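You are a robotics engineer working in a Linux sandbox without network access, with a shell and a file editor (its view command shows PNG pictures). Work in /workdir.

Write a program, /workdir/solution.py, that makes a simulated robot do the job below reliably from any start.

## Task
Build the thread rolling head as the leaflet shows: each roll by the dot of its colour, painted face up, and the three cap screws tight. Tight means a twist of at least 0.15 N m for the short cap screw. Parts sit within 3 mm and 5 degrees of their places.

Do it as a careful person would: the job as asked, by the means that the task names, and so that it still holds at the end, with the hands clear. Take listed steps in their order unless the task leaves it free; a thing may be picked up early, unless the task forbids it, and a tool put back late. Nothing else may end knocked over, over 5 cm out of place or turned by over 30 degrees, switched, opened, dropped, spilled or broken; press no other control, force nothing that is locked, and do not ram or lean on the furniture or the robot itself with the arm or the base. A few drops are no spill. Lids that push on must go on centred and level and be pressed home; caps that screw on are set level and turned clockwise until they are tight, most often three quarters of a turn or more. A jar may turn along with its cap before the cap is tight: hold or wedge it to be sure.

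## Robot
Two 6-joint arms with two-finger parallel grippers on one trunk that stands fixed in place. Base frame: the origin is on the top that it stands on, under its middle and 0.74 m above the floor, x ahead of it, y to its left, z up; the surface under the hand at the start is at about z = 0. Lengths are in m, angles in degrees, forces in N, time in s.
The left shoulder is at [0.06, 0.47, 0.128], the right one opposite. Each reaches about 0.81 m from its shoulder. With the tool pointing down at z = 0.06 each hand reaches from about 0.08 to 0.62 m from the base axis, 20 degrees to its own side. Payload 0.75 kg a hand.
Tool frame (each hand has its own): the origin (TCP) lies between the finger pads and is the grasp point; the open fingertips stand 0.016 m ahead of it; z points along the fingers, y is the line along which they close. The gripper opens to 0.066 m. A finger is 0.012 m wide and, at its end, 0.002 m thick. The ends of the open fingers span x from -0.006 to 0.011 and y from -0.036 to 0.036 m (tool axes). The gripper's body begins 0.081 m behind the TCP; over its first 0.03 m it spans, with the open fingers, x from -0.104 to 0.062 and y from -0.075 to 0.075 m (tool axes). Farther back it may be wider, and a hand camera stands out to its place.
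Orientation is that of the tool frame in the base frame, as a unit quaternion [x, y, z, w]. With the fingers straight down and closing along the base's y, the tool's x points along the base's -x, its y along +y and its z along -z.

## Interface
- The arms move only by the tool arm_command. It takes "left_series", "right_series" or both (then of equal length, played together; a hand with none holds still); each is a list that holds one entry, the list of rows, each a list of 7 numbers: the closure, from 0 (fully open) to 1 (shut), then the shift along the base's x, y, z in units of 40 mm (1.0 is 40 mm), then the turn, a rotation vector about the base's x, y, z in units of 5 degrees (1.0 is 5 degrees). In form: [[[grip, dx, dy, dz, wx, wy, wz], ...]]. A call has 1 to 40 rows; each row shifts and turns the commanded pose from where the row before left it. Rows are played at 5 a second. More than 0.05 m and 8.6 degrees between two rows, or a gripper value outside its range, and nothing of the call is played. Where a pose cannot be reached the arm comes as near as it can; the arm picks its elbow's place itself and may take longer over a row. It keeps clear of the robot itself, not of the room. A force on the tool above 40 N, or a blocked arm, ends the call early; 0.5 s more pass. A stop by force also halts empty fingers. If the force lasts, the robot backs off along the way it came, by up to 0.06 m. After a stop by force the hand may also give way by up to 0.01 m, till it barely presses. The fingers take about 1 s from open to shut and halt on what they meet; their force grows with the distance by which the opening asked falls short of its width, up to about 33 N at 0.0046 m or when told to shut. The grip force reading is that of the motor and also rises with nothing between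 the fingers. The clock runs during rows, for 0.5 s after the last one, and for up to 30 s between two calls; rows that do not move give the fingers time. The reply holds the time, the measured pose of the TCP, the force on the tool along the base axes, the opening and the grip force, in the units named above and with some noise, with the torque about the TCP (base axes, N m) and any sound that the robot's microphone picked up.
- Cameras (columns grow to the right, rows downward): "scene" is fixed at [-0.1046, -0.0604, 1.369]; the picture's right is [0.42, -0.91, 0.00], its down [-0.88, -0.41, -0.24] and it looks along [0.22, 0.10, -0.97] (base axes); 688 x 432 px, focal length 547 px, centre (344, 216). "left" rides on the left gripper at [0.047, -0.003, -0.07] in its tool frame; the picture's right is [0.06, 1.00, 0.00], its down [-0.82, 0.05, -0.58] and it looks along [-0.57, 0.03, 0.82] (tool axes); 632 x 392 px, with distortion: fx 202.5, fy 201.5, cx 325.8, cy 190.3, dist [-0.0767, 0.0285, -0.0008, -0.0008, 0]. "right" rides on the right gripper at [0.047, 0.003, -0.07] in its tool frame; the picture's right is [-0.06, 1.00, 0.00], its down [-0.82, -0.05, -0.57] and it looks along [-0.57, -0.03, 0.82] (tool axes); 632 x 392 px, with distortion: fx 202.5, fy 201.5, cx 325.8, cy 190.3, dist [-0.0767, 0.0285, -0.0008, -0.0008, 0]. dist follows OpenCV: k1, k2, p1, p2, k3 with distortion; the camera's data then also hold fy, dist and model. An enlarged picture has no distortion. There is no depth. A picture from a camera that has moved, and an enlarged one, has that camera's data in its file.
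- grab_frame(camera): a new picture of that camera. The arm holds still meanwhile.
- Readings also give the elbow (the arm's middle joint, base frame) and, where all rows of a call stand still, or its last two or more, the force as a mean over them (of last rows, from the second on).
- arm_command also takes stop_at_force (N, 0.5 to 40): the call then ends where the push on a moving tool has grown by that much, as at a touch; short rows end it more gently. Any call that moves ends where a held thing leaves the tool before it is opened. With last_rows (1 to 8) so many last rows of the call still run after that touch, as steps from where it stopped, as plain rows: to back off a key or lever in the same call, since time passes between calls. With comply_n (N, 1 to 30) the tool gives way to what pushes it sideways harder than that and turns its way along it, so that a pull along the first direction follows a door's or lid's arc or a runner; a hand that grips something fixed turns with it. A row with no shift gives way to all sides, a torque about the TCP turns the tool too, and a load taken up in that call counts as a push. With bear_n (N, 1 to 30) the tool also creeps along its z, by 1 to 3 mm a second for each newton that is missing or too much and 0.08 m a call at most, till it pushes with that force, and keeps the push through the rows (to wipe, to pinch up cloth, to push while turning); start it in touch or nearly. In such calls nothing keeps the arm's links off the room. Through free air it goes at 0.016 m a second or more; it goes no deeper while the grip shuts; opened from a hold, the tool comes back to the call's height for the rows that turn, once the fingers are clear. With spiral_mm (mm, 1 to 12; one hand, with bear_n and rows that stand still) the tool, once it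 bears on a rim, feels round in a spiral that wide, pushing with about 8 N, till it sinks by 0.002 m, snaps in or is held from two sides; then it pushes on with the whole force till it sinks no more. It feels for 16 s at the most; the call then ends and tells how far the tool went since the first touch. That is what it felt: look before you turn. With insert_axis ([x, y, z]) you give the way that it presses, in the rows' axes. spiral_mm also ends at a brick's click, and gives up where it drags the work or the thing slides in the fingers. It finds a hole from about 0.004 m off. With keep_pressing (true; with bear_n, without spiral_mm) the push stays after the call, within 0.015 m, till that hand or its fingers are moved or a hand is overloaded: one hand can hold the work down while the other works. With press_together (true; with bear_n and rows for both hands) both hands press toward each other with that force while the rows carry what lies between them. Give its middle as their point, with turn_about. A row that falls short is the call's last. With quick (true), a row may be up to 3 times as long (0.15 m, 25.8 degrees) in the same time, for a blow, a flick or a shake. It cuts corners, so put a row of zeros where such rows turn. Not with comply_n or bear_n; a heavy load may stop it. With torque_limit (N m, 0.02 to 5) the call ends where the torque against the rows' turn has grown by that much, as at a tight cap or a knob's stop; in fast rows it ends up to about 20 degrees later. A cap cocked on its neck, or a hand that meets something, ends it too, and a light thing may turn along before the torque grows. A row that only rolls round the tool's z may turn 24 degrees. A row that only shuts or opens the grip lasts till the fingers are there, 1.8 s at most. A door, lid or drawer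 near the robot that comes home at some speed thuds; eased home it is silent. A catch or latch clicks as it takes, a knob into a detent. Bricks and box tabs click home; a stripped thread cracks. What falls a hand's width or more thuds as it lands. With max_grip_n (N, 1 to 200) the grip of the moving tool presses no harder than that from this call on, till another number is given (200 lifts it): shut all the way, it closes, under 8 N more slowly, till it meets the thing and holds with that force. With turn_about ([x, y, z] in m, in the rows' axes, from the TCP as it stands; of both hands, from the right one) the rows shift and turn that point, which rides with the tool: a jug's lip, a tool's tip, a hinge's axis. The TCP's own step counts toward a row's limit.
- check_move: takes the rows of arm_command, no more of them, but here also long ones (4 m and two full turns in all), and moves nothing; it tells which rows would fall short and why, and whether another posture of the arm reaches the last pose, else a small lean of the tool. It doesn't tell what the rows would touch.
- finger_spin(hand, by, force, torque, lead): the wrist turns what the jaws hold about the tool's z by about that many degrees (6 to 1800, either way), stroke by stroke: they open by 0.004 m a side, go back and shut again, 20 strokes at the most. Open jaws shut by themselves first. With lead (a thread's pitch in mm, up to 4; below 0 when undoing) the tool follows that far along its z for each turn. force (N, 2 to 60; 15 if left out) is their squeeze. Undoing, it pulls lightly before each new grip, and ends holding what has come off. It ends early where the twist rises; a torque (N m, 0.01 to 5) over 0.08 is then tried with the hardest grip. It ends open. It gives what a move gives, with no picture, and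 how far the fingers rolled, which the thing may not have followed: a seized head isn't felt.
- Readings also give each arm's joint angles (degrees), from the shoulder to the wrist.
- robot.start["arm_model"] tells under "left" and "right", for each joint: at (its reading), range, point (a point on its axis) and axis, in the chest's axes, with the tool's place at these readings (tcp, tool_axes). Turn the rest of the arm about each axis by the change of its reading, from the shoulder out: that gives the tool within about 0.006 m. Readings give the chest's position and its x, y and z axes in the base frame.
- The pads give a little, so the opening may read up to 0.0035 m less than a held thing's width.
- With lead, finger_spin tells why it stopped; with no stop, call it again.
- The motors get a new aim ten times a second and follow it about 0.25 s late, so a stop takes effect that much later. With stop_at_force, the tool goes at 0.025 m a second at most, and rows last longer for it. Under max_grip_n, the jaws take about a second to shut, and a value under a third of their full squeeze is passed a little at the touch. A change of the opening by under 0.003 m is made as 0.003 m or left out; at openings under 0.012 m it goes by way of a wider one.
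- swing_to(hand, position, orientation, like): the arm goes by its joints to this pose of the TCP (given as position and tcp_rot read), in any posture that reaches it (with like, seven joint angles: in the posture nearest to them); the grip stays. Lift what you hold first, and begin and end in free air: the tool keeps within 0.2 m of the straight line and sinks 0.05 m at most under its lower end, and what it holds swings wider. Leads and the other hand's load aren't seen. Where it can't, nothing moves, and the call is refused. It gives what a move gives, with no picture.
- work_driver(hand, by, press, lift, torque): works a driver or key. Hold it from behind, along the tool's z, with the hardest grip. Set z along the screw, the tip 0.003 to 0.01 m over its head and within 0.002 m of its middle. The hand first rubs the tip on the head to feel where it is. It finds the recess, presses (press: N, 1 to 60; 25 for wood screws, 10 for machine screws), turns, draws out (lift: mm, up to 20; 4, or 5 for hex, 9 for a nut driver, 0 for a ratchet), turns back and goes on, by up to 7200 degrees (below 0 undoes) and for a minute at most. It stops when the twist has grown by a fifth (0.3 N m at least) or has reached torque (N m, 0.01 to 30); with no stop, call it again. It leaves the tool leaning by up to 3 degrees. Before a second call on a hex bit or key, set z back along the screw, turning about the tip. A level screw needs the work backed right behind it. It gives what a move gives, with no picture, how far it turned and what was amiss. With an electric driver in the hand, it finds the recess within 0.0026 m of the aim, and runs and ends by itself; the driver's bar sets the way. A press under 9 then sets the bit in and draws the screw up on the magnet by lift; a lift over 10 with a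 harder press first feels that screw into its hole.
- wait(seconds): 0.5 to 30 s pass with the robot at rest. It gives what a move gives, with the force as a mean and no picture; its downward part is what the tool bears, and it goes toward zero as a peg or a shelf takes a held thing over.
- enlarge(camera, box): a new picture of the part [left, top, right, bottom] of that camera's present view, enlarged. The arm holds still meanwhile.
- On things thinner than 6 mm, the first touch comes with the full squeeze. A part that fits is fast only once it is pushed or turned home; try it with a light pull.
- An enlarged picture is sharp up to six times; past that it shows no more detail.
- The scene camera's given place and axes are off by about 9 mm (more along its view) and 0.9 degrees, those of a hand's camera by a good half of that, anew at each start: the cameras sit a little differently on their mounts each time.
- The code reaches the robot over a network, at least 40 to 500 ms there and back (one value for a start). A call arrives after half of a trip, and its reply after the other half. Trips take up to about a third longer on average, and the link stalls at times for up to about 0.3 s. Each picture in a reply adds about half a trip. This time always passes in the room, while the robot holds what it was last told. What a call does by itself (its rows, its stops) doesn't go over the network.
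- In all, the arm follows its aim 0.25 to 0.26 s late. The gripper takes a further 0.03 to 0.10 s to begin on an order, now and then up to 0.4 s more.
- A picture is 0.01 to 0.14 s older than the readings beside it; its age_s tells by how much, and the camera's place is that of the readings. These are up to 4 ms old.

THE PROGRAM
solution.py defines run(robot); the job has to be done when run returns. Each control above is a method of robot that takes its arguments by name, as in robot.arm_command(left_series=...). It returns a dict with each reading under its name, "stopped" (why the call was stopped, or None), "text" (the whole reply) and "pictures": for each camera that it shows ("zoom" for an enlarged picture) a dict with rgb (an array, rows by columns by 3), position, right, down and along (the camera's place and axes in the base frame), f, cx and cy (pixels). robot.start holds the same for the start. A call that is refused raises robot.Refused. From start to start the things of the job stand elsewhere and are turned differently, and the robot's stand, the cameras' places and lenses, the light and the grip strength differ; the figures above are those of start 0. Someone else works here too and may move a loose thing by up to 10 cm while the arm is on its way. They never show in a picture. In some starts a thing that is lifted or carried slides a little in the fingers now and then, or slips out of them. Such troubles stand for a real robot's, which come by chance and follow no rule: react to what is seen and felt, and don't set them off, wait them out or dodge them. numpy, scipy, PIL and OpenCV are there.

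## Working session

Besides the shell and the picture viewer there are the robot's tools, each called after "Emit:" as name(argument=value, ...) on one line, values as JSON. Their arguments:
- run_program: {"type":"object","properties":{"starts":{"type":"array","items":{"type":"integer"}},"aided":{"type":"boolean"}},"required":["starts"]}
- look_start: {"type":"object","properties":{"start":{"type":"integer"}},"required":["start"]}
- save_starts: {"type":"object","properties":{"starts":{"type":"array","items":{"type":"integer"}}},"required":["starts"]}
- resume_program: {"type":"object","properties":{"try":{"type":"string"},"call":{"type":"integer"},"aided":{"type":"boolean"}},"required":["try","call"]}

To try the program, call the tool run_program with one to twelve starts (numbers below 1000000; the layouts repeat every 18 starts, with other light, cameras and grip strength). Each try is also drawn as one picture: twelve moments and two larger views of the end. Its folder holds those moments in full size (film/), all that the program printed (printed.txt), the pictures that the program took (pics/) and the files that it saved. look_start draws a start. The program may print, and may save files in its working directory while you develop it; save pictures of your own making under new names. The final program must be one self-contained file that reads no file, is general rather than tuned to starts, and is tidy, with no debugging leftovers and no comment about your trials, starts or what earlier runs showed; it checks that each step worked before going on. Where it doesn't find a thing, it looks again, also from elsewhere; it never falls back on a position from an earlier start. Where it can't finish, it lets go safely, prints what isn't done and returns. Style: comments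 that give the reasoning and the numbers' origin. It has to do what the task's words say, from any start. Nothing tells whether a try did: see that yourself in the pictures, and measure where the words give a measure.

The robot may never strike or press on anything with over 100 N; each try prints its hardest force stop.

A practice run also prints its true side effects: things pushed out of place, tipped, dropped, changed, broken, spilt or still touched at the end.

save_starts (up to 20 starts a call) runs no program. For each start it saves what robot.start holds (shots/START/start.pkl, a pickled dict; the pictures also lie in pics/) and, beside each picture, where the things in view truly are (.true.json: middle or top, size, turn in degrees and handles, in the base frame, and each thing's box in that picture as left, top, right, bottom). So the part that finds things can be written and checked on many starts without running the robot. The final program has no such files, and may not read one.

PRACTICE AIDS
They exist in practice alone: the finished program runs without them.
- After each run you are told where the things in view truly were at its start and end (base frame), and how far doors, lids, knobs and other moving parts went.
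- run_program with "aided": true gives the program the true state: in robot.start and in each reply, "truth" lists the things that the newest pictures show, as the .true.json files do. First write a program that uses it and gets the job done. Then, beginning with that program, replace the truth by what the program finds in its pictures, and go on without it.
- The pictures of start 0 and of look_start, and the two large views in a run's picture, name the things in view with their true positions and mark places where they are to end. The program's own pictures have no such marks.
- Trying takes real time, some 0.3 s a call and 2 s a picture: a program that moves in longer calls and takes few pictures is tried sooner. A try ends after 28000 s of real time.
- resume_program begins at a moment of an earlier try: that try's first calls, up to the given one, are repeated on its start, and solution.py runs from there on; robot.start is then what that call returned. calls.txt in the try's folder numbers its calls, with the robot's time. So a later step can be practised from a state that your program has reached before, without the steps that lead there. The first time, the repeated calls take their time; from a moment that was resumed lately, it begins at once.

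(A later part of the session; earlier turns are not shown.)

```bash
cd /workdir && cat src/p4*.py src/p5*.py src/p6*.py
```

```text
# ---------------------------------------------------------------- finding things in a picture
# Colour patches propose places; a thing counts as found where its outline then fits the edges.

ON_BENCH = (0.02, 0.02, 1.0 * MM, 0.15 * DEG, 0.15 * DEG, 0.3)      # how a resting thing may stray
AT_LEVEL = (0.02, 0.02, 0.15 * MM, 0.1 * DEG, 0.1 * DEG, 0.3)       # one too small to tell its distance
ANYHOW = (0.02, 0.02, 0.02, 0.1, 0.1, 0.1)


def best_of(things, least_support, least_seen=0.3):
    """The best supported of some fits as a list of one, or an empty list."""
    things = [t for t in things if t.support >= least_support and t.seen >= least_seen]
    return sorted(things, key=lambda t: t.support * t.seen**0.3)[-1:]


def refit(shot, shape, pose, sigma, reach, solids=()):
    """A coarse fit and a fine one after it."""
    coarse = fit(shot, shape, pose, sigma, reach, solids=solids)
    if sigma is not ANYHOW:         # the second fit must not stray from the level any farther
        coarse.pose.p[2] = pose.p[2]
    return fit(shot, shape, coarse.pose, sigma, 1.5 * MM, solids=solids) if coarse.support > 0.12 else coarse


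def find_body(shot, shape, rolls):
    """The body by any two of its coloured marks: the dots, and the rolls that it carries."""
    marks = [[(np.r_[dot, BODY_TOP] * MM, 45, 200)] for dot in DOTS]
    for i in rolls:
        marks[i].append((np.r_[SEATS[i], BODY_TOP + RING_HEIGHT + ROLL_HEIGHT] * MM, 300, 750))
    seen = [[(mark, blob.centre) for mark, least, most in own for blob in shot.blobs(shot.mask(paint), mark[2], least, most)]
            for paint, own in zip(PAINTS, marks)]
    found = []
    for first, second in itertools.combinations(seen, 2):
        for (mark_a, a), (mark_b, b) in itertools.product(first, second):
            model, apart = (mark_b - mark_a)[:2], (b - a)[:2]
            size = length(model) / length(apart)
            if abs(size - 1) > 0.17:
                continue
            R = about(EZ, np.arctan2(*apart[::-1]) - np.arctan2(*model[::-1]))
            middle = (a + b) / 2
            if not shot.arm.calibrated:             # the marks' spacing tells the distance better
                middle = shot.camera.p + (middle - shot.camera.p) * size
            pose = Pose(middle - R @ (mark_a + mark_b) / 2, R)
            found.append(refit(shot, shape, pose, ON_BENCH if shot.arm.calibrated else ANYHOW, 5 * MM))
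    return best_of(found, 0.55)


def find_annuli(shot, shape, paint, area):
    """Rings and upright rolls, by their coloured faces of that area (mm^2)."""
    found = []
    for blob in shot.blobs(shot.mask(paint), shape.height, 0.5 * area, 1.9 * area):
        thing = refit(shot, shape, resting(shape, blob.centre), ON_BENCH, 4 * MM)
        face = thing.pose(rim(shape.width * 0.37, shape.height))
        if shot.share(paint, face) > 0.7:
            found += best_of([thing], 0.52, 0.5)
    return found


def find_plate(shot):
    """The plate by its black boss amid pale metal; its turn is found by trying."""
    found = []
    for blob in shot.blobs(shot.mask("black"), 17 * MM, 300, 2200):
        around = blob.centre * (1, 1, 0) + rim(31 * MM, PLATE_TOP * MM, count=24)
        if shot.share("pale", around) > 0.35:
            found += [refit(shot, PLATE, resting(PLATE, blob.centre, yaw * DEG), ON_BENCH, 6 * MM)
                      for yaw in range(0, 120, 15)]
    return best_of(found, 0.55, 0.45)


def find_lying_screws(shot):
    found = []
    for blob in shot.blobs(shot.mask("black"), 5 * MM, 130, 600):
        if 20 * MM < blob.length < 48 * MM and shot.share("mat", blob.centre + rim(21 * MM, 0, count=24)) > 0.5:
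            found += best_of([refit(shot, SCREW, resting(SCREW, blob.centre, blob.yaw + back, SCREW_TILT), AT_LEVEL, 3 * MM)
                              for back in (0, np.pi)], 0.55, 0.7)
    return found


def find_blocks(shot):
    """Both blocks, by their pale tops. The spindle block must show both its ends; the screw block
    one end, and the key's yellow handle over the other."""
    found = []
    # Strips narrower than a spindle are dropped, or they would join a block to what is behind it.
    size = int(12 * MM * shot.f / shot.camera.p[2]) | 1
    pale = cv2.morphologyEx(shot.mask("pale").astype(np.uint8), cv2.MORPH_OPEN, np.ones((size, size)))
    for blob in shot.blobs(pale, BLOCK_TOP * MM, 2000, 14000):
        if not (blob.length > 0.08 and 0.025 < blob.width < 0.075):
            continue
        fits = []
        for shape, yaw, side in itertools.product((SPINDLE_BLOCK, SCREW_BLOCK), blob.yaw + np.array([0, np.pi]), (0, 12 * MM)):
            along = heading(yaw)
            end = np.percentile((blob.points - blob.centre) @ along, 0.5) + side    # the patch may take in a side
            thing = refit(shot, shape, resting(shape, blob.centre + (end + shape.half) * along, yaw), ON_BENCH, 8 * MM)
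            ends = [np.sum(way * thing.proof[:, 0] > shape.half - 0.1 * MM) >= 5 for way in (-1, 1)]
            handle = thing.pose(KEY + np.outer(np.linspace(-0.025, 0.025, 9), EY))
            if ends[0] and (ends[1] if shape is SPINDLE_BLOCK else shot.share("yellow", handle) > 0.5):
                fits.append(thing)
        found += best_of(fits, 0.6, 0.7)
    return found


def find_standing(shot, holder):
    """The spindles or screws that stand in a block's holes."""
    shape = SPINDLE if holder.shape is SPINDLE_BLOCK else SCREW
    fits = [fit(shot, shape, holder.pose * hole, (1 * MM, 1 * MM) + AT_LEVEL[2:], 2.5 * MM, solids=holder.solids)
            for hole in holder.shape.holes]
    return [thing for thing in fits if thing.support > 0.55 and thing.seen > 0.25]


def find_leaflet(shots):
    """The leaflet by its front edge: the longest straight line, about across the bench, at which
    the mat turns to paper. It stands behind the parts, more than 0.42 m out."""
    x, y = np.meshgrid(np.arange(0.42, 0.68, 2 * MM), np.arange(-0.4, 0.6, 5 * MM), indexing="ij")
    grid, edge = np.dstack([x, y, 0 * x]), np.zeros(x.shape, bool)
    for shot in shots:
        colours = shot.sample(shot.project(grid))
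        seen = shot.sees(grid.reshape(-1, 3)).reshape(x.shape)
        mat, paper = (is_paint(paint, colours) & seen for paint in ("mat", "pale"))
        edge[4:-4] |= mat[:-8] & paper[5:-3] & ~paper[4:-4] & ~mat[8:]
    points, lines = grid[edge], []
    for yaw in np.arange(-20, 20) * DEG:
        for distance in np.arange(0.40, 0.70, 2 * MM):
            lines.append((np.abs(points @ heading(yaw) - distance) < 4 * MM, yaw, distance))
    on, yaw, distance = max(lines, key=lambda line: line[0].sum())
    if on.sum() < 30:
        return []
    across = np.percentile(points[on] @ heading(yaw + np.pi / 2), (1, 99))
    # Where less than its width was seen, it may stand either way from that.
    return [Thing(LEAFLET, flat(0, 0, 0, yaw) * flat(distance, middle), 1, 1, 1)
            for middle in (across[0] + 0.21, across[1] - 0.21)]


def find_loose(shot):
    """All the parts and blocks on the bench that a picture shows."""
    found = find_annuli(shot, RING, "yellow", 290) + find_plate(shot) + find_lying_screws(shot) + find_blocks(shot)
    for shape, paint in zip(ROLLS, PAINTS):
        found += find_annuli(shot, shape, paint, 520)
    return found


# ---------------------------------------------------------------- what is where

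FINGER_SKIN = FINGER.skin(5 * MM)
HAND_SKIN = np.vstack([solid.skin(16 * MM) for solid in HAND])
FAR = 30 * MM           # gaps wider than this are all the same
# The leaflet's steps. A seat is known by its key: the part's shape and the spindle's or post's number.
STEPS = [[(shape, i) for i, shape in enumerate(shapes)] for shapes in ([SPINDLE] * 3, [RING] * 3, ROLLS, [PLATE], [SCREW] * 3)]
PARTS = [shape for keys in STEPS for shape, _ in keys]
THE_PLATE = (PLATE, 0)
THREAD = 8 * MM         # how far a screw that rests on its thread is above its seat


def hand_points(opening, load=None):
    """Points on the hand and its load in the tool frame, and the gap that each must keep: little
    at the fingertips, which are placed exactly, more where the hand's shape is only roughly known."""
    finger = FINGER_SKIN + opening / 2 * EY
    points = np.vstack([finger, finger * (1, -1, 1), HAND_SKIN] + ([load.pose(load.shape.skin)] if load else []))
    return points, np.interp(points[:, 2], (-0.08, -0.03, TIP), (8 * MM, 1.5 * MM, 1 * MM))


def seat(shape, i):
    """The pose of a part in the finished head, at the i-th spindle or post, in the body's frame."""
    place, z = {SPINDLE: (SEATS[i], BODY_TOP - JOURNAL), RING: (SEATS[i], BODY_TOP), PLATE: ((0, 0), POST_TOP),
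                SCREW: (POSTS[i], POST_TOP + PLATE_TOP - SHANK)}.get(shape, (SEATS[i], BODY_TOP + RING_HEIGHT))
    return Pose(np.r_[place, z] * MM)


def unscrewed(key):
    """The pose of a part that has just been put on: a screw still stands above its seat."""
    return seat(*key).shifted(THREAD * EZ * (key[0] is SCREW))


class Bench:
    """The things on the bench as they were last seen, and the head as far as it is built."""

    def __init__(self, arms):
        self.fixed = [Thing(TRUNK, Pose())] + [Thing(STAND, flat(*arm.shoulder[:2])) for arm in arms]
        self.arms, self.things = arms, [Thing(UNSEEN, Pose())]
        self.head = None
        self.mounted = {}       # (shape, i): the part, in the body's frame

    def all_of(self, shape):
        return [thing for thing in self.things if thing.shape is shape]

    def count(self, shape):
        """How many things of a kind are known: on the bench, on the head or in a hand."""
        known = self.things + list(self.mounted.values()) + [arm.held for arm in self.arms if arm.held]
        return sum(thing.shape is shape for thing in known)

    def missing(self):
        """The kinds of things that must be somewhere but have not all been seen."""
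        wanted = PARTS + [SPINDLE_BLOCK, SCREW_BLOCK, LEAFLET]
        return [shape for shape in dict.fromkeys(wanted) if self.count(shape) < wanted.count(shape)]

    def forget(self):
        """Drop the loose parts, which are to be found anew. The blocks and the leaflet stay in the
        way where they were, until they are seen again."""
        self.things = [Thing(t.shape, t.pose) for t in self.things if t.shape in (SPINDLE_BLOCK, SCREW_BLOCK, LEAFLET)]

    def note(self, thing):
        """Take in a sighting; of two sightings of one thing the better stays."""
        single = PARTS.count(thing.shape) < 2
        same = [t for t in self.all_of(thing.shape) if single or length(t.centre - thing.centre) < 12 * MM]
        if all(t.quality < thing.quality for t in same):
            self.things = [t for t in self.things if t not in same] + [thing]

    def swap(self, old, new=None):
        self.things = [t for t in self.things if t is not old] + ([new] if new else [])

    def step(self):
        """The seats of the leaflet's first step that is not finished, or else of its last."""
        return next((keys for keys in STEPS if any(key not in self.mounted for key in keys)), STEPS[-1])

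    def open_seats(self):
        """The seats at which the next part may go on."""
        keys = [key for key in self.step() if key not in self.mounted]
        return [key for key in keys if key[0] is keys[0][0]]

    def head_shape(self):
        """The body with what it carries. These parts have play, so only its own edges are used."""
        solids = [solid for part in self.mounted.values() for solid in part.solids]
        edges = BODY.top
        for solid in solids:
            edges = edges[solid.gap(edges[:, 0] + 0.5 * MM * EZ) > 0]
        return Shape("head", BODY.solids + solids, [edges], hiding=BODY.hiding + solids)

    def mount(self, key, pose=None):
        """Count a part as on the head, at a pose in the body's frame; with none, as not on it."""
        self.mounted.pop(key, None)
        if pose:
            self.mounted[key] = Thing(key[0], pose)
        self.head = Thing(self.head_shape(), self.head.pose)

    def solids_near(self, thing):
        """What might hide pieces of a thing."""
        others = [t for t in self.things + [self.head] if t and t is not thing and t.shape.name != "unseen"]
        return [solid for t in others if 2 * MM < length(t.centre - thing.centre) < 0.16 for solid in t.solids]

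    def room(self, p, R, hand, but=None):
        """For tool poses (n, 3) and (n, 3, 3): how much farther than it must the hand stays from
        the bench and from all the things but one."""
        points, reserve = hand
        at = (points @ np.swapaxes(R, 1, 2) + p[:, None]).reshape(-1, 3)
        gaps = np.minimum(at[:, 2], FAR)
        for thing in self.fixed + self.things + [self.head]:
            if thing is None or thing is but:
                continue
            corners = thing.pose(thing.shape.corners)
            low, high = corners.min(0) - FAR, corners.max(0) + FAR
            near = np.flatnonzero((at[:, 2] < high[2]) & (at[:, 0] > low[0]) & (at[:, 0] < high[0])
                                  & (at[:, 1] > low[1]) & (at[:, 1] < high[1]))
            for solid in thing.obstacles if len(near) else ():
                gaps[near] = np.minimum(gaps[near], solid.gap(at[near]))
        return (gaps.reshape(len(p), len(points)) - reserve).min(1, initial=FAR)


# ---------------------------------------------------------------- choosing poses and ways

RISE = 65 * MM                  # the hand comes and goes straight up and down by at least this
TO_TAKE, TO_LET_GO = 10 * MM, 6 * MM        # how much wider than a part the fingers open
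CLEAR = 12 * MM                 # kept from everything in fast moves, which cut corners
LOOK = unit([-0.15, 0, 1])      # the middle of what the camera sees past the fingers, in the tool frame
SPINS = np.arange(24) * 15 * DEG


def costs(bench, arm, p, R, hand, but=None):
    """What speaks against each of the tool poses for taking or leaving a part; inf: impossible."""
    q = arm.solve(p, R, SPARE)
    lean = angle_between(R[:, :, 2], -EZ)
    fine = ~np.isnan(q[:, 0] + arm.solve(p + RISE * EZ, R, SPARE / 2)[:, 0]) & (lean < 62 * DEG)
    cost = np.full(len(p), np.inf)
    q, room = q[fine], bench.room(p[fine], R[fine], hand, but)
    cost[fine] = ((lean[fine] / (25 * DEG))**2 + 4 * np.maximum(1 - room / (3.5 * MM), 0) + np.where(room < 0, np.inf, 0)
                  + np.maximum(1 - room / (15 * MM), 0) + (q[:, 3] / (70 * DEG))**2 + (q[:, 5] / (140 * DEG))**4
                  + np.maximum(1 - q[:, 4] / (35 * DEG), 0) * 8 + (np.maximum(70 * DEG - q[:, 2], 0) / (12 * DEG))**2
                  + (np.maximum(q[:, 2] - 140 * DEG, 0) / (6 * DEG))**2
                  + sum(12 * np.exp(-(length(q - bad) / (15 * DEG))**2) for bad in arm.shunned))
    return cost


def lying(pose):
    return abs(pose.axis[2]) < 0.5


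def grasps(bench, arm, thing):
    """The ways to take a part, the best first: each its cost, its kind and the tool's pose in the
    part's frame. Ways of one kind differ only by a turn under which the part looks the same."""
    shape, pose = thing.shape, thing.pose
    spin, lean = (x.ravel() for x in np.meshgrid(SPINS, np.arange(-24, 24) * 7.5 * DEG))
    kinds = np.arange(len(spin)) // 24 * 24 + (np.arange(len(spin)) % 8 if shape is PLATE else 0)
    if lying(pose):                 # the fingers must close level, across it
        spin = spin + np.arctan2(pose.R[2, 1], pose.R[2, 0])
    R = pose.R @ pointing(spin, lean)
    level = (np.abs(R[:, 2, 1]) < 0.13) & (R[:, 2, 2] < -0.45)
    R, kinds = R[level], kinds[level]
    p = pose(shape.grip) - R @ PINCH
    # A low part is taken a little higher if a corner of the fingertips would touch the bench.
    p[:, 2] += np.clip(2 * MM - p[:, 2] - (FINGER.corners @ R[:, 2].T).min(0), 0, 2.5 * MM)
    cost = costs(bench, arm, p, R, hand_points(shape.width + TO_TAKE))
    return [(cost[k], kinds[k], pose.inverse() * Pose(p[k], R[k])) for k in np.argsort(cost) if cost[k] < np.inf]


def placing(bench, arm, shape, hold, target, but=None, graze=0.0):
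    """The best way to leave a part, held so, at a target: its cost and the part's pose there.
    graze is how much nearer to things the hand may come than is planned for otherwise."""
    poses = [target * flat(0, 0, 0, spin) for spin in (THIRDS if shape is PLATE else SPINS)]
    if lying(target):
        drop = [abs((pose * hold).R[2, 1]) for pose in poses]
        poses = [pose for pose, d in zip(poses, drop) if d < min(drop) + 0.05]
    tools = [pose * hold for pose in poses]
    points, reserve = hand_points(shape.width + TO_LET_GO)
    cost = costs(bench, arm, np.array([t.p for t in tools]), np.array([t.R for t in tools]),
                 (points, reserve - graze), but)
    return cost.min(), poses[np.argmin(cost)]


def transfer(bench, arm, thing, target, ways=None):
    """The best hold with which an arm can both take a part and leave it at a target: its cost and
    the tool's pose in the part's frame."""
    best, tried = (np.inf, None), set()
    for cost, kind, hold in grasps(bench, arm, thing) if ways is None else ways:
        if cost >= best[0]:
            break
        if kind not in tried:
            tried.add(kind)
            best = min(best, (cost + placing(bench, arm, thing.shape, hold, target, thing)[0], hold), key=lambda b: b[0])
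    return best


def route(bench, arm, goal):
    """Rows to the pose goal: straight up as far as needed, across, and straight down."""
    hand, here = hand_points(max(arm.opening, FULL_OPENING * (1 - arm.closure)), arm.held), arm.pose
    step = (25 if arm.held else 35) * MM

    def raised(pose, level):
        higher = [pose.shifted(up * EZ) for up in np.arange(max(level - pose.p[2], 0), 0, -0.01)]
        return next((x for x in higher if arm.reaches(x)), pose)

    if not arm.reaches(goal):
        raise Trouble("a pose is out of reach")
    for detour, level in itertools.product((False, True), (0, 0.06, 0.09, 0.12, 0.15, 0.18, 0.22, 0.26, 0.32)):
        start, end = raised(here, level), raised(goal, level)
        stops = [arm.q if start is here else arm.solve(start.p, start.R), arm.solve(end.p, end.R)]
        if detour:                  # by way of a pose over the middle of the bench
            stops.insert(1, arm.solve(np.array([0.28, arm.shoulder[1] / 2, 0.28]), pointing(0)))
        legs = list(zip(stops, stops[1:]))
        checked = np.array([stops[0]] + [q for a, b in legs for q in arm.between(a, b, 15 * MM)])
        if bench.room(*arm.tools(checked), hand).min() < CLEAR:
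            continue
        try:
            return ((arm.line(start, step) if start is not here else []) + [q for a, b in legs for q in arm.between(a, b, step)]
                    + (arm.line(goal, 20 * MM, end) if end is not goal else []))
        except Trouble:
            continue
    raise Trouble("there is no free way")


def views(bench, arm, point, distances, tilts, asides=(0,)):
    """Readings at which the camera sees a point from these distances and tilts (degrees), that far
    aside in its picture, with the hand well clear; and each one's distance and tilt."""
    yaw, way, tilt, aside, far = (x.ravel() for x in np.meshgrid(
        np.arange(12) * 30 * DEG, np.arange(8) * 45 * DEG, np.multiply(tilts, DEG), np.multiply(asides, DEG), distances))
    R = turn(heading(way) * tilt[:, None]) @ pointing(yaw, np.arcsin(LOOK[0]))
    p = point - far[:, None] * (R @ about(EX, aside) @ LOOK) - R @ arm.mount.p
    q = arm.solve(p, R, SPARE)
    fine = (np.abs(q[:, 3]) < 75 * DEG) & (q[:, 4] > 25 * DEG) & (np.abs(q[:, 5]) < 140 * DEG) & ((tilt > 0) | (way == 0))
    fine &= (q[:, 1] > -35 * DEG) & (length((p - arm.shoulder)[:, :2]) > 0.16)      # else it folds onto itself
    for bad in arm.shunned:
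        fine &= length(q - bad) > 15 * DEG
    fine[fine] = bench.room(p[fine], R[fine], [x[::4] for x in hand_points(FULL_OPENING, arm.held)]) > 1.7 * CLEAR
    return q[fine], far[fine], tilt[fine]


def varied_views(bench, arm, point, count=8):
    """Views for the calibration: each as unlike the others as can be in its joint angles, and near."""
    q, far, _ = views(bench, arm, point, (0.17, 0.24, 0.32, 0.42), (12, 27, 42))
    if len(q) < 10 * count:         # the point is far from this arm
        q, far, _ = views(bench, arm, point, (0.24, 0.32, 0.42, 0.52), (0, 14, 28, 42), (-30, -15, 0, 15, 30))
    if len(q) < count:
        raise Trouble(f"the {arm.name} camera cannot look at the body")
    scaled, chosen = q * (1, 1, 1, 1, 1, 0.5), [np.argmin(far)]
    while len(chosen) < count:
        chosen.append(np.argmax(length(scaled[:, None] - scaled[chosen]).min(1) / far**0.7))
    return [arm.true(x) for x in sorted(q[chosen], key=lambda x: x[5])]


def vantage(bench, arm, near):
    """A pose like near, but shifted so that the camera sees enough of the head past the load, and
    the load against the mat rather than against the head."""
    ahead = unit(near.R[:, 0] * (1, 1, 0))
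    shifts = [x * ahead + y * np.cross(EZ, ahead) + z * EZ for x, y, z in
              itertools.product((0, -0.03, -0.06, 0.04), (0, -0.05, 0.05, -0.08, 0.08, -0.12, 0.12), (0, 0.04, 0.09))]
    poses = [near.shifted(d) for d in shifts if arm.reaches(near.shifted(d))] or [near]
    room = bench.room(np.array([x.p for x in poses]), np.array([x.R for x in poses]), hand_points(arm.opening, arm.held))
    backdrop = drum(57, 0, 80).at(bench.head.pose)

    def merit(pose):
        view = View(arm, pose)
        beyond = view.on_level(view.project(pose(arm.held.pose(arm.held.shape.corners))), 0)
        return (min(view.visible(bench.head.shape, bench.head.pose)[1], 0.3) - length(pose.p - near.p)
                - 0.3 * backdrop.hides(view.camera.p, beyond).mean())

    return max([near] + [pose for pose, free in zip(poses, room) if free > CLEAR], key=merit)
```

```bash
cd /workdir && cat src/p7*.py src/p8_*.py
```

```text
# ---------------------------------------------------------------- moving and looking

HALVES = ([10, 0, 350, 211], [290, 0, 630, 211])    # the picture above the open fingers, in two zooms


class Looking:
    """Both arms at the bench: how they get about, calibrate themselves and find the things."""

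    def __init__(self, robot):
        self.robot = robot
        self.left, self.right = self.arms = Arm(robot, "left"), Arm(robot, "right")
        self.bench = Bench(self.arms)
        self.parked = set()

    def go(self, arm, goal):
        """Bring a hand to a pose, with the other one out of the way."""
        for other in self.arms:
            if other is not arm:
                self.park(other)
        self.parked.discard(arm)
        arm.play(route(self.bench, arm, goal))

    def park(self, arm):
        if arm not in self.parked:
            arm.play(route(self.bench, arm, Pose((0.28, 1.05 * arm.shoulder[1], 0.27), pointing(0))))
            self.parked.add(arm)

    def gets_to(self, arm, view):
        """Go to a pose to look from; one that cannot be had is done without."""
        if not arm.held:
            arm.closure = 0.0       # open fingers hide the least
        try:
            self.go(arm, view)
        except Trouble:
            return False
        return True

    def pictures_from(self, arm, pose):
        return [arm.shoot(box) for box in HALVES] if self.gets_to(arm, pose) else []

    def sweep(self, arm):
        """Pictures of the arm's side of the bench, in three strips that overlap."""
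        y = 0.28 if arm is self.left else -0.17
        return [shot for x, lean in ((0.38, 12), (0.30, -2), (0.20, -7))
                for shot in self.pictures_from(arm, Pose((x, y, 0.33), pointing(0, lean * DEG)))]

    def closer_pictures(self):
        """Pictures of the bench piece by piece, from other sides than the sweep's."""
        for arm, ys in ((self.left, (0.08, 0.28, 0.48)), (self.right, (-0.02, -0.22, -0.42))):
            for y, x in itertools.product(ys, (0.46, 0.29, 0.12)):
                q, far, tilt = views(self.bench, arm, np.array([x, y, 0]), (0.33, 0.42), (0, 12, 27))
                if len(q):
                    turned = np.abs(arm.tools(q)[1][:, 0, 0])
                    best = np.argmin(tilt + far + 0.3 * turned + 0.05 * length(q - arm.q))
                    yield self.pictures_from(arm, arm.true(q[best]))

    def close_ups(self, point, radius, count=3):
        """Close pictures of a place, each from another side. The arms move on only when the next
        one is asked for."""
        options = [(arm, arm.true(q), far / 0.2 + length(q - arm.q) / 5 + bool(arm.held)) for arm in self.arms
                   for q, far, _ in zip(*views(self.bench, arm, point, (0.19, 0.25, 0.33), (15, 30, 42)))]
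        sides = np.array([(tool * arm.mount).p - point for arm, tool, _ in options])
        novelty = np.full(len(options), 70 * DEG)
        for _ in range(count if options else 0):
            best = np.argmin([cost + (arm in self.parked) for arm, _, cost in options] - 3 * novelty)
            novelty = np.minimum(novelty, angle_between(sides, sides[best]))
            arm, tool, _ = options[best]
            if self.gets_to(arm, tool):
                yield arm.shoot_at(point, radius)

    def find_head(self, shots):
        """The best sighting of the head in the pictures, and the picture that gave it."""
        bench, shape = self.bench, self.bench.head_shape()
        rolls = [i for i, roll in enumerate(ROLLS) if (roll, i) in bench.mounted]
        found = []
        for shot in shots:
            unmoved = bench.head and best_of([fit(shot, shape, bench.head.pose, ON_BENCH, 3 * MM, 8 * MM)], 0.75, 0.25)
            found += [(head, shot) for head in unmoved or find_body(shot, shape, rolls)]
        return max(found, key=lambda pair: pair[0].quality, default=(None, None))

    def calibrate(self, arm, place):
        """Calibrate an arm on views of the body; returns the body's pose in the arm's own frame."""
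        seen = []
        for pose in varied_views(self.bench, arm, place):
            if self.gets_to(arm, pose):
                head, shot = self.find_head([arm.shoot_at(place, 85 * MM)])
                if head:
                    seen.append((shot.q, shot.camera.inverse() * head.pose))
        if len(seen) >= 6:
            body, misfit = arm.calibrate(seen)
            self.robot.say('calibrated', arm.name, len(seen), misfit, arm.offset / DEG)  #DBG
            if misfit < 2:
                return body
        raise Trouble(f"the {arm.name} arm's views of the body do not agree")

    def get_bearings(self):
        """Calibrate both arms; returns the sweeps that were taken for it."""
        for arm in self.arms:
            arm.offset, arm.base, arm.mount = np.zeros(6), Pose(), arm.read_mount
        shots = self.sweep(self.left)
        for pictures in itertools.chain([shots], self.closer_pictures()):
            head, first = self.find_head(pictures)
            if head:
                break
        else:
            raise Trouble("the body is nowhere to be seen")
        shots += self.sweep(self.right)
        self.robot.tag = 'cal'  #DBG
        for_right, for_left = (self.calibrate(arm, head.centre) for arm in (self.right, self.left))
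        # From here on the body stands level on z = 0, where the left arm sees it.
        body = flat(*for_left.p[:2], 0, for_left.yaw)
        self.left.base, self.right.base = body * for_left.inverse(), body * for_right.inverse()
        # That holds for both arms only if it has stayed put since its first picture.
        then = first.arm.true(first.q) * first.arm.mount * first.camera.inverse() * head.pose
        self.robot.say('body', body.p / MM, body.yaw / DEG, 'then', (then.p - body.p) / MM, wrap(then.yaw - body.yaw) / DEG, 'right base', (self.right.base(body.p) - body.p) / MM, rotvec(self.right.base.R) / DEG)  #DBG
        if length((then.p - body.p)[:2]) > 6 * MM or abs(wrap(then.yaw - body.yaw)) > 2.5 * DEG:
            raise Trouble("the body was moved during the calibration")
        self.bench.head = Thing(head.shape, body)
        for arm in self.arms:
            arm.calibrated = True
            self.robot.note('cal', arm.name, offset=arm.offset, mount=arm.mount, base=arm.base)  #DBG
        for shot in shots:
            shot.locate(shot.arm.true(shot.q))
        return shots

    def survey(self):
        """Find the head and the loose things anew; returns the pictures."""
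        self.robot.tag = 'survey'  #DBG
        bench = self.bench
        shots = self.sweep(self.left) + self.sweep(self.right) if self.left.calibrated else self.get_bearings()
        self.robot.tag = 'survey'  #DBG
        for pictures in itertools.chain([shots], self.closer_pictures()):
            head, _ = self.find_head(pictures)
            if head:
                break
        else:
            raise Trouble("the head is nowhere to be seen")
        bench.head = Thing(head.shape, levelled(head.pose, BODY_TOP * MM))
        bench.forget()
        bench.things += [] if bench.all_of(LEAFLET) else find_leaflet(shots)
        for shot in shots:
            self.take_in(shot)
        self.robot.say('survey: missing', [s.name for s in bench.missing()], 'head', bench.head.pose.p / MM, head.support, ' '.join(f'{t.shape.name}({t.centre[0]*1e3:.0f},{t.centre[1]*1e3:.0f})' for t in bench.things))  #DBG
        return shots

    def take_in(self, shot, finder=find_loose):
        """Note the loose things in a picture, but for what is seen on the head or on the leaflet."""
        bench = self.bench
        screens = [solid for thing in bench.all_of(LEAFLET)[:1] + [bench.head] for solid in thing.solids]
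        for thing in finder(shot):
            if shot.sees(thing.centre[None], screens)[0]:
                bench.note(thing)
        for holder in bench.all_of(SPINDLE_BLOCK) + bench.all_of(SCREW_BLOCK):
            for thing in find_standing(shot, holder):
                bench.note(thing)


# ---------------------------------------------------------------- taking and placing parts

# How far a thing may stray from where it is expected: along, then about x, y and z.
STANDING = (5 * MM, 5 * MM, 1 * MM, 1 * DEG, 1 * DEG, 10 * DEG)
HEAD = (5 * MM, 5 * MM, 1.5 * MM, 0.2 * DEG, 0.2 * DEG, 5 * DEG)
IN_HAND = (1.5 * MM, 0.2 * MM, 1 * MM, 0.3 * DEG, 1.5 * DEG, 1.5 * DEG)     # the jaws fix its y
PLAY = (2 * MM, 2 * MM, 0.3 * MM, 0.2 * DEG, 0.2 * DEG, 3 * DEG)            # the plate on its spindles
ON_HEAD = (1 * MM, 1 * MM, 4 * MM, 1.5 * DEG, 1.5 * DEG, 3 * DEG)
# The share of its outline that a part on the head must show. A roll's grey flank is lost there.
SEATED_SUPPORT = {SPINDLE: 0.55, RING: 0.7, PLATE: 0.55, SCREW: 0.65, **dict.fromkeys(ROLLS, 0.4)}

# Heights above its seat at which a part can catch on its way down: the hole's rim, the spindle's
# top and shoulder, or the plate's top and the post's.
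SPINDLE_TOP = BODY_TOP - JOURNAL + SPINDLE_LENGTH
CATCHES = {SPINDLE: [JOURNAL], RING: [SPINDLE_TOP - BODY_TOP, SPINDLE_TOP - JOURNAL - BODY_TOP],
           PLATE: [SPINDLE_TOP - POST_TOP], SCREW: [SHANK, SHANK - PLATE_TOP]}
CATCHES.update({roll: [height - RING_HEIGHT for height in CATCHES[RING]] for roll in ROLLS})
OVER_HEAD = 0.125       # fingertips at this height are clear of the finished head


class Handling(Looking):
    """Takes parts and leaves them, with a look before and after each move."""

    def __init__(self, robot):
        super().__init__(robot)
        self.doubtful = []      # keys of parts that count as on the head, but have to be seen there

    def look_at(self, arm, thing):
        """A close look at a loose part; returns it as it truly lies."""
        shot = arm.shoot_at(thing.pose(thing.shape.corners), 12 * MM)
        solids = self.bench.solids_near(thing)
        fits = [fit(shot, thing.shape, thing.pose, STANDING, 3 * MM, search, solids) for search in (0, 10 * MM)]
        self.robot.say('  look', thing.shape.name, np.ravel([(f.support * 100, f.seen * 100) for f in fits]).astype(int), (fits[0].centre - thing.centre) / MM, angle_between(fits[0].pose.axis, thing.pose.axis) / DEG)  #DBG
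        for seen in best_of(fits, 0.6, 0.25):
            self.bench.swap(thing, seen)
            return seen
        raise Trouble(f"the {thing.shape.name} is not where it was")

    def picture_of_head(self, arm):
        return arm.shoot_at(self.bench.head.pose(rim(50 * MM, 50 * MM)), 8 * MM)

    def look_at_head(self, shot, sigma=HEAD):
        """Bring the head's pose up to date from a picture, if that shows enough of it, and the
        plate's pose on it."""
        bench, head = self.bench, self.bench.head
        seen = fit(shot, head.shape, head.pose, sigma, 2.5 * MM)
        if seen.seen > 0.08:
            if seen.support < 0.7:
                seen = fit(shot, head.shape, head.pose, HEAD, 2.5 * MM, 10 * MM)
            self.robot.say('  head', seen.support, seen.seen, (seen.pose.p - head.pose.p) / MM, rotvec(seen.pose.R @ head.pose.R.T) / DEG)  #DBG
            if seen.support < 0.6:
                raise Trouble("the head is not where it was")
            bench.head = Thing(head.shape, levelled(seen.pose, POST_TOP * MM))
        if THE_PLATE in bench.mounted:
            self.finds_seated(shot, THE_PLATE, PLAY)

    def finds_seated(self, shot, key, sigma=ON_HEAD):
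        """Whether a picture shows a part that is counted as on the head truly in its place: within
        the task's 3 mm and 5 degrees. The plate's play and a screw's height are noted."""
        bench, shape, head = self.bench, key[0], self.bench.head.pose
        others = BODY.solids + [solid for k, part in bench.mounted.items() if k != key for solid in part.solids]
        seen = fit(shot, shape, head * bench.mounted[key].pose, sigma, 3 * MM, solids=[s.at(head) for s in others])
        found = head.inverse() * seen.pose
        off = found(shape.middle) - seat(*key)(shape.middle)
        self.robot.say('  seated' if sigma is ON_HEAD else '  play', shape.name, key[1], seen.support, seen.seen, off / MM, rotvec(found.R) / DEG)  #DBG
        if (seen.support < SEATED_SUPPORT[shape] or seen.seen < 0.1 or angle_between(found.axis, EZ) > 5 * DEG
                or length(off[:2]) > 3 * MM or not -3 * MM < off[2] < 3 * MM + THREAD * (shape is SCREW)):
            return False
        if shape is PLATE:
            bench.mount(key, flat(*levelled(found, PLATE_TOP * MM).p[:2], POST_TOP * MM, found.yaw))
        elif shape is SCREW:
            bench.mount(key, seat(*key).shifted(off[2] * EZ))
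        return True

    def confirm(self, first=()):
        """Look at the doubtful parts on the head, from several sides if need be, and strike off
        those that are not seen there; returns whether all were. first are pictures at hand."""
        for shot in itertools.chain(first, self.close_ups(self.bench.head.pose(50 * MM * EZ), 60 * MM)):
            self.look_at_head(shot)
            self.doubtful = [key for key in self.doubtful if not self.finds_seated(shot, key)]
            if not self.doubtful:
                return True
        while self.doubtful:
            self.bench.mount(self.doubtful.pop())
        return False

    def inspect(self, arm, key):
        """From the hand's place over a part on the head, check that the part is seated."""
        arm.closure, self.doubtful = 0.0, [key]
        self.go(arm, arm.pose.shifted((OVER_HEAD - arm.pose(PINCH)[2]) * EZ))
        if not self.confirm([self.picture_of_head(arm)]):
            raise Trouble(f"the {key[0].name} is not seated on the head")

    def look_at_load(self, arm):
        """Bring the load's pose in the hand up to date: it may have slid."""
        held = arm.held
        arm.feel_load()
        if not arm.held:
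            raise Trouble(f"the {held.shape.name} has slipped out of the fingers")
        shot = arm.shoot_at(arm.pose(held.pose(held.shape.corners)), 6 * MM)
        seen = fit(shot, held.shape, shot.tool * held.pose, IN_HAND, 2 * MM, in_hand=True)
        if seen.support < 0.8:
            loose = np.multiply(IN_HAND, (3, 1, 4, 1, 4, 2))
            slid = fit(shot, held.shape, shot.tool * held.pose, loose, 4 * MM, 9 * MM, in_hand=True)
            slid = fit(shot, held.shape, slid.pose, IN_HAND, 2 * MM, in_hand=True)
            self.robot.say('  slid?', seen.support, slid.support, (slid.pose.p - seen.pose.p) @ shot.tool.R / MM)  #DBG
            seen = slid if slid.support > seen.support + 0.05 else seen
        new = shot.tool.inverse() * seen.pose
        self.robot.say('  load', seen.support, seen.seen, 'grip', (new(held.shape.grip) - held.pose(held.shape.grip)) / MM, 'foot', (new.p - held.pose.p) / MM, rotvec(new.R @ held.pose.R.T) / DEG)  #DBG
        if seen.support < 0.5:
            raise Trouble(f"the {held.shape.name} is not in the fingers as it was")
        arm.held = Thing(held.shape, new)

    def take(self, arm, thing, hold):
        """Take up a loose part; hold is the tool's pose in the part's frame."""
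        shape = thing.shape
        arm.closure = 0.0
        self.go(arm, (thing.pose * hold).shifted(RISE * EZ))
        thing = self.look_at(arm, thing)
        grasp = thing.pose * hold
        if self.bench.room(grasp.p[None], grasp.R[None], hand_points(shape.width + TO_TAKE))[0] < -1.5 * MM:
            raise Trouble(f"there is no room to take the {shape.name}")
        self.come_down(arm, grasp, shape.width + TO_TAKE)
        arm.set_opening(0)
        self.robot.say('  shut', arm.opening / MM, arm.reply[arm.name + '_finger_force'], (grasp.inverse() * arm.pose).p / MM)  #DBG
        if not shape.width - SQUEEZE < arm.opening < shape.width + 1.5 * MM:
            self.let_go(arm, shape)
            raise Trouble(f"the fingers missed the {shape.name}")
        # The jaws have centred it between them and set it parallel to their faces.
        pose = arm.pose.inverse() * thing.pose
        R = about(EX, np.arctan(pose.axis[1] / pose.axis[2]) if abs(pose.axis[2]) > 0.3 else 0) @ pose.R
        arm.held = Thing(shape, Pose(pose(shape.grip) * (1, 0, 1) - R @ shape.grip, R))
        self.bench.swap(thing)
        arm.ease_to(arm.pose.shifted(30 * MM * EZ), step=8 * MM, touching=True)

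    def come_down(self, arm, grasp, opening, across=1.2 * MM):
        """From above a pose, lower the fingers to it, only that wide open."""
        arm.set_opening(opening)
        above = grasp.shifted(18 * MM * EZ)         # the fingertips are still clear of any part
        arm.ease_to(above, PINCH, 15 * MM)
        arm.trim(above, PINCH, across)
        arm.ease_to(grasp.shifted(6 * MM * EZ), PINCH, 8 * MM)
        arm.ease_to(grasp, PINCH, 4 * MM)
        self.robot.say('    down', arm.off_by(grasp, PINCH) / MM, arm.q / DEG)  #DBG

    def let_go(self, arm, shape, up=35 * MM):
        """Open a little and draw the fingers straight up."""
        arm.held = None
        arm.set_opening(shape.width + TO_LET_GO)
        arm.ease_to(arm.pose.shifted(up * EZ), PINCH, 10 * MM, touching=True)

    def lower(self, arm, pose, height):
        """Lower the load gently to that height over a pose; returns how far from it it stays."""
        hold, foot = arm.held.pose.inverse(), arm.held.pose.p
        arm.ease_to(pose.shifted(height * EZ) * hold, foot, 4 * MM, touching=True)
        self.robot.say('  lower to', height / MM, arm.off_by(pose * hold, foot) / MM, arm.force, arm.opening / MM)  #DBG
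        return arm.off_by(pose * hold, foot)

    def lead_in(self, arm, key, local):
        """From above the head, lead the load down to a pose in the body's frame; returns whether
        it got there."""
        bench, shape = self.bench, key[0]
        catches, rest = np.multiply(CATCHES[shape], MM), THREAD * (shape is SCREW)

        def target(catch):
            """A screw has to find the hole of the plate first, which has some play on the body."""
            if shape is SCREW and catch == catches[0]:
                hole = bench.mounted[THE_PLATE].pose(np.r_[POSTS[key[1]], 0] * MM)
                return bench.head.pose * local.shifted((hole - local.p) * (1, 1, 0))
            return bench.head.pose * local

        def tool(height):
            return target(catches[0]).shifted((catches[0] + height) * EZ) * arm.held.pose.inverse()

        arm.ease_to(tool(14 * MM), arm.held.pose.p)
        self.look_at_head(self.picture_of_head(arm), np.multiply(HEAD, 0.1))
        arm.ease_to(tool(6 * MM), arm.held.pose.p, 5 * MM)
        arm.trim(tool(6 * MM), arm.held.pose.p, 0.5 * MM)
        for catch in catches:
            depth = min(6 * MM, catch - rest + 2 * MM)
            if self.lower(arm, target(catch), catch - depth)[2] > catch - 2 * MM and catch - depth > rest:
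                return False
        off = self.lower(arm, target(0), rest - 3 * MM)
        return off[2] < rest + 2.5 * MM and length(off[:2]) < 2.5 * MM

    def way_on(self, arm, key):
        """How the load is best put on: the cost, its seated pose in the body's frame, and the
        tool's pose above that."""
        bench, shape, hold = self.bench, key[0], arm.held.pose.inverse()
        cost, pose = placing(bench, arm, shape, hold, bench.head.pose * unscrewed(key), graze=2 * MM)
        pose = pose.shifted(-THREAD * (shape is SCREW) * EZ)
        return cost, bench.head.pose.inverse() * pose, pose.shifted((CATCHES[shape][0] + 35) * MM * EZ) * hold

    def put_on(self, arm, key):
        """Put the load on the head, let go and check that it is seated."""
        bench, shape = self.bench, key[0]
        for _ in range(4):
            self.go(arm, vantage(bench, arm, self.way_on(arm, key)[2]))
            self.look_at_load(arm)
            self.look_at_head(self.picture_of_head(arm))
            cost, local, above = self.way_on(arm, key)
            if cost == np.inf:
                raise Trouble(f"the {shape.name} cannot be put on as it is held")
            self.go(arm, above)
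            if self.lead_in(arm, key, local):
                bench.mount(key, unscrewed(key))
                self.doubtful = [key]
                self.let_go(arm, shape, max(CATCHES[shape][0], 25) * MM)
                return self.inspect(arm, key)
            self.robot.say('CAUGHT', shape.name)  #DBG
            arm.ease_to(arm.pose.shifted((above.p[2] - arm.pose.p[2]) * EZ), step=6 * MM, touching=True)
        raise Trouble(f"the {shape.name} catches on its way down")

    def set_down(self, arm, target):
        """Leave the load on the bench at a target."""
        shape = arm.held.shape
        cost, pose = placing(self.bench, arm, shape, arm.held.pose.inverse(), target, graze=2 * MM)
        if cost == np.inf:
            raise Trouble(f"the {shape.name} cannot be set down as it is held")
        self.go(arm, pose.shifted(30 * MM * EZ) * arm.held.pose.inverse())
        self.look_at_load(arm)
        arm.ease_to(pose.shifted(6 * MM * EZ) * arm.held.pose.inverse(), arm.held.pose.p)
        self.lower(arm, pose, -2 * MM)
        centre = arm.pose(arm.held.centre)
        self.bench.things.append(Thing(shape, pose.shifted((centre - pose(shape.middle)) * (1, 1, 0))))
        self.let_go(arm, shape)
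```

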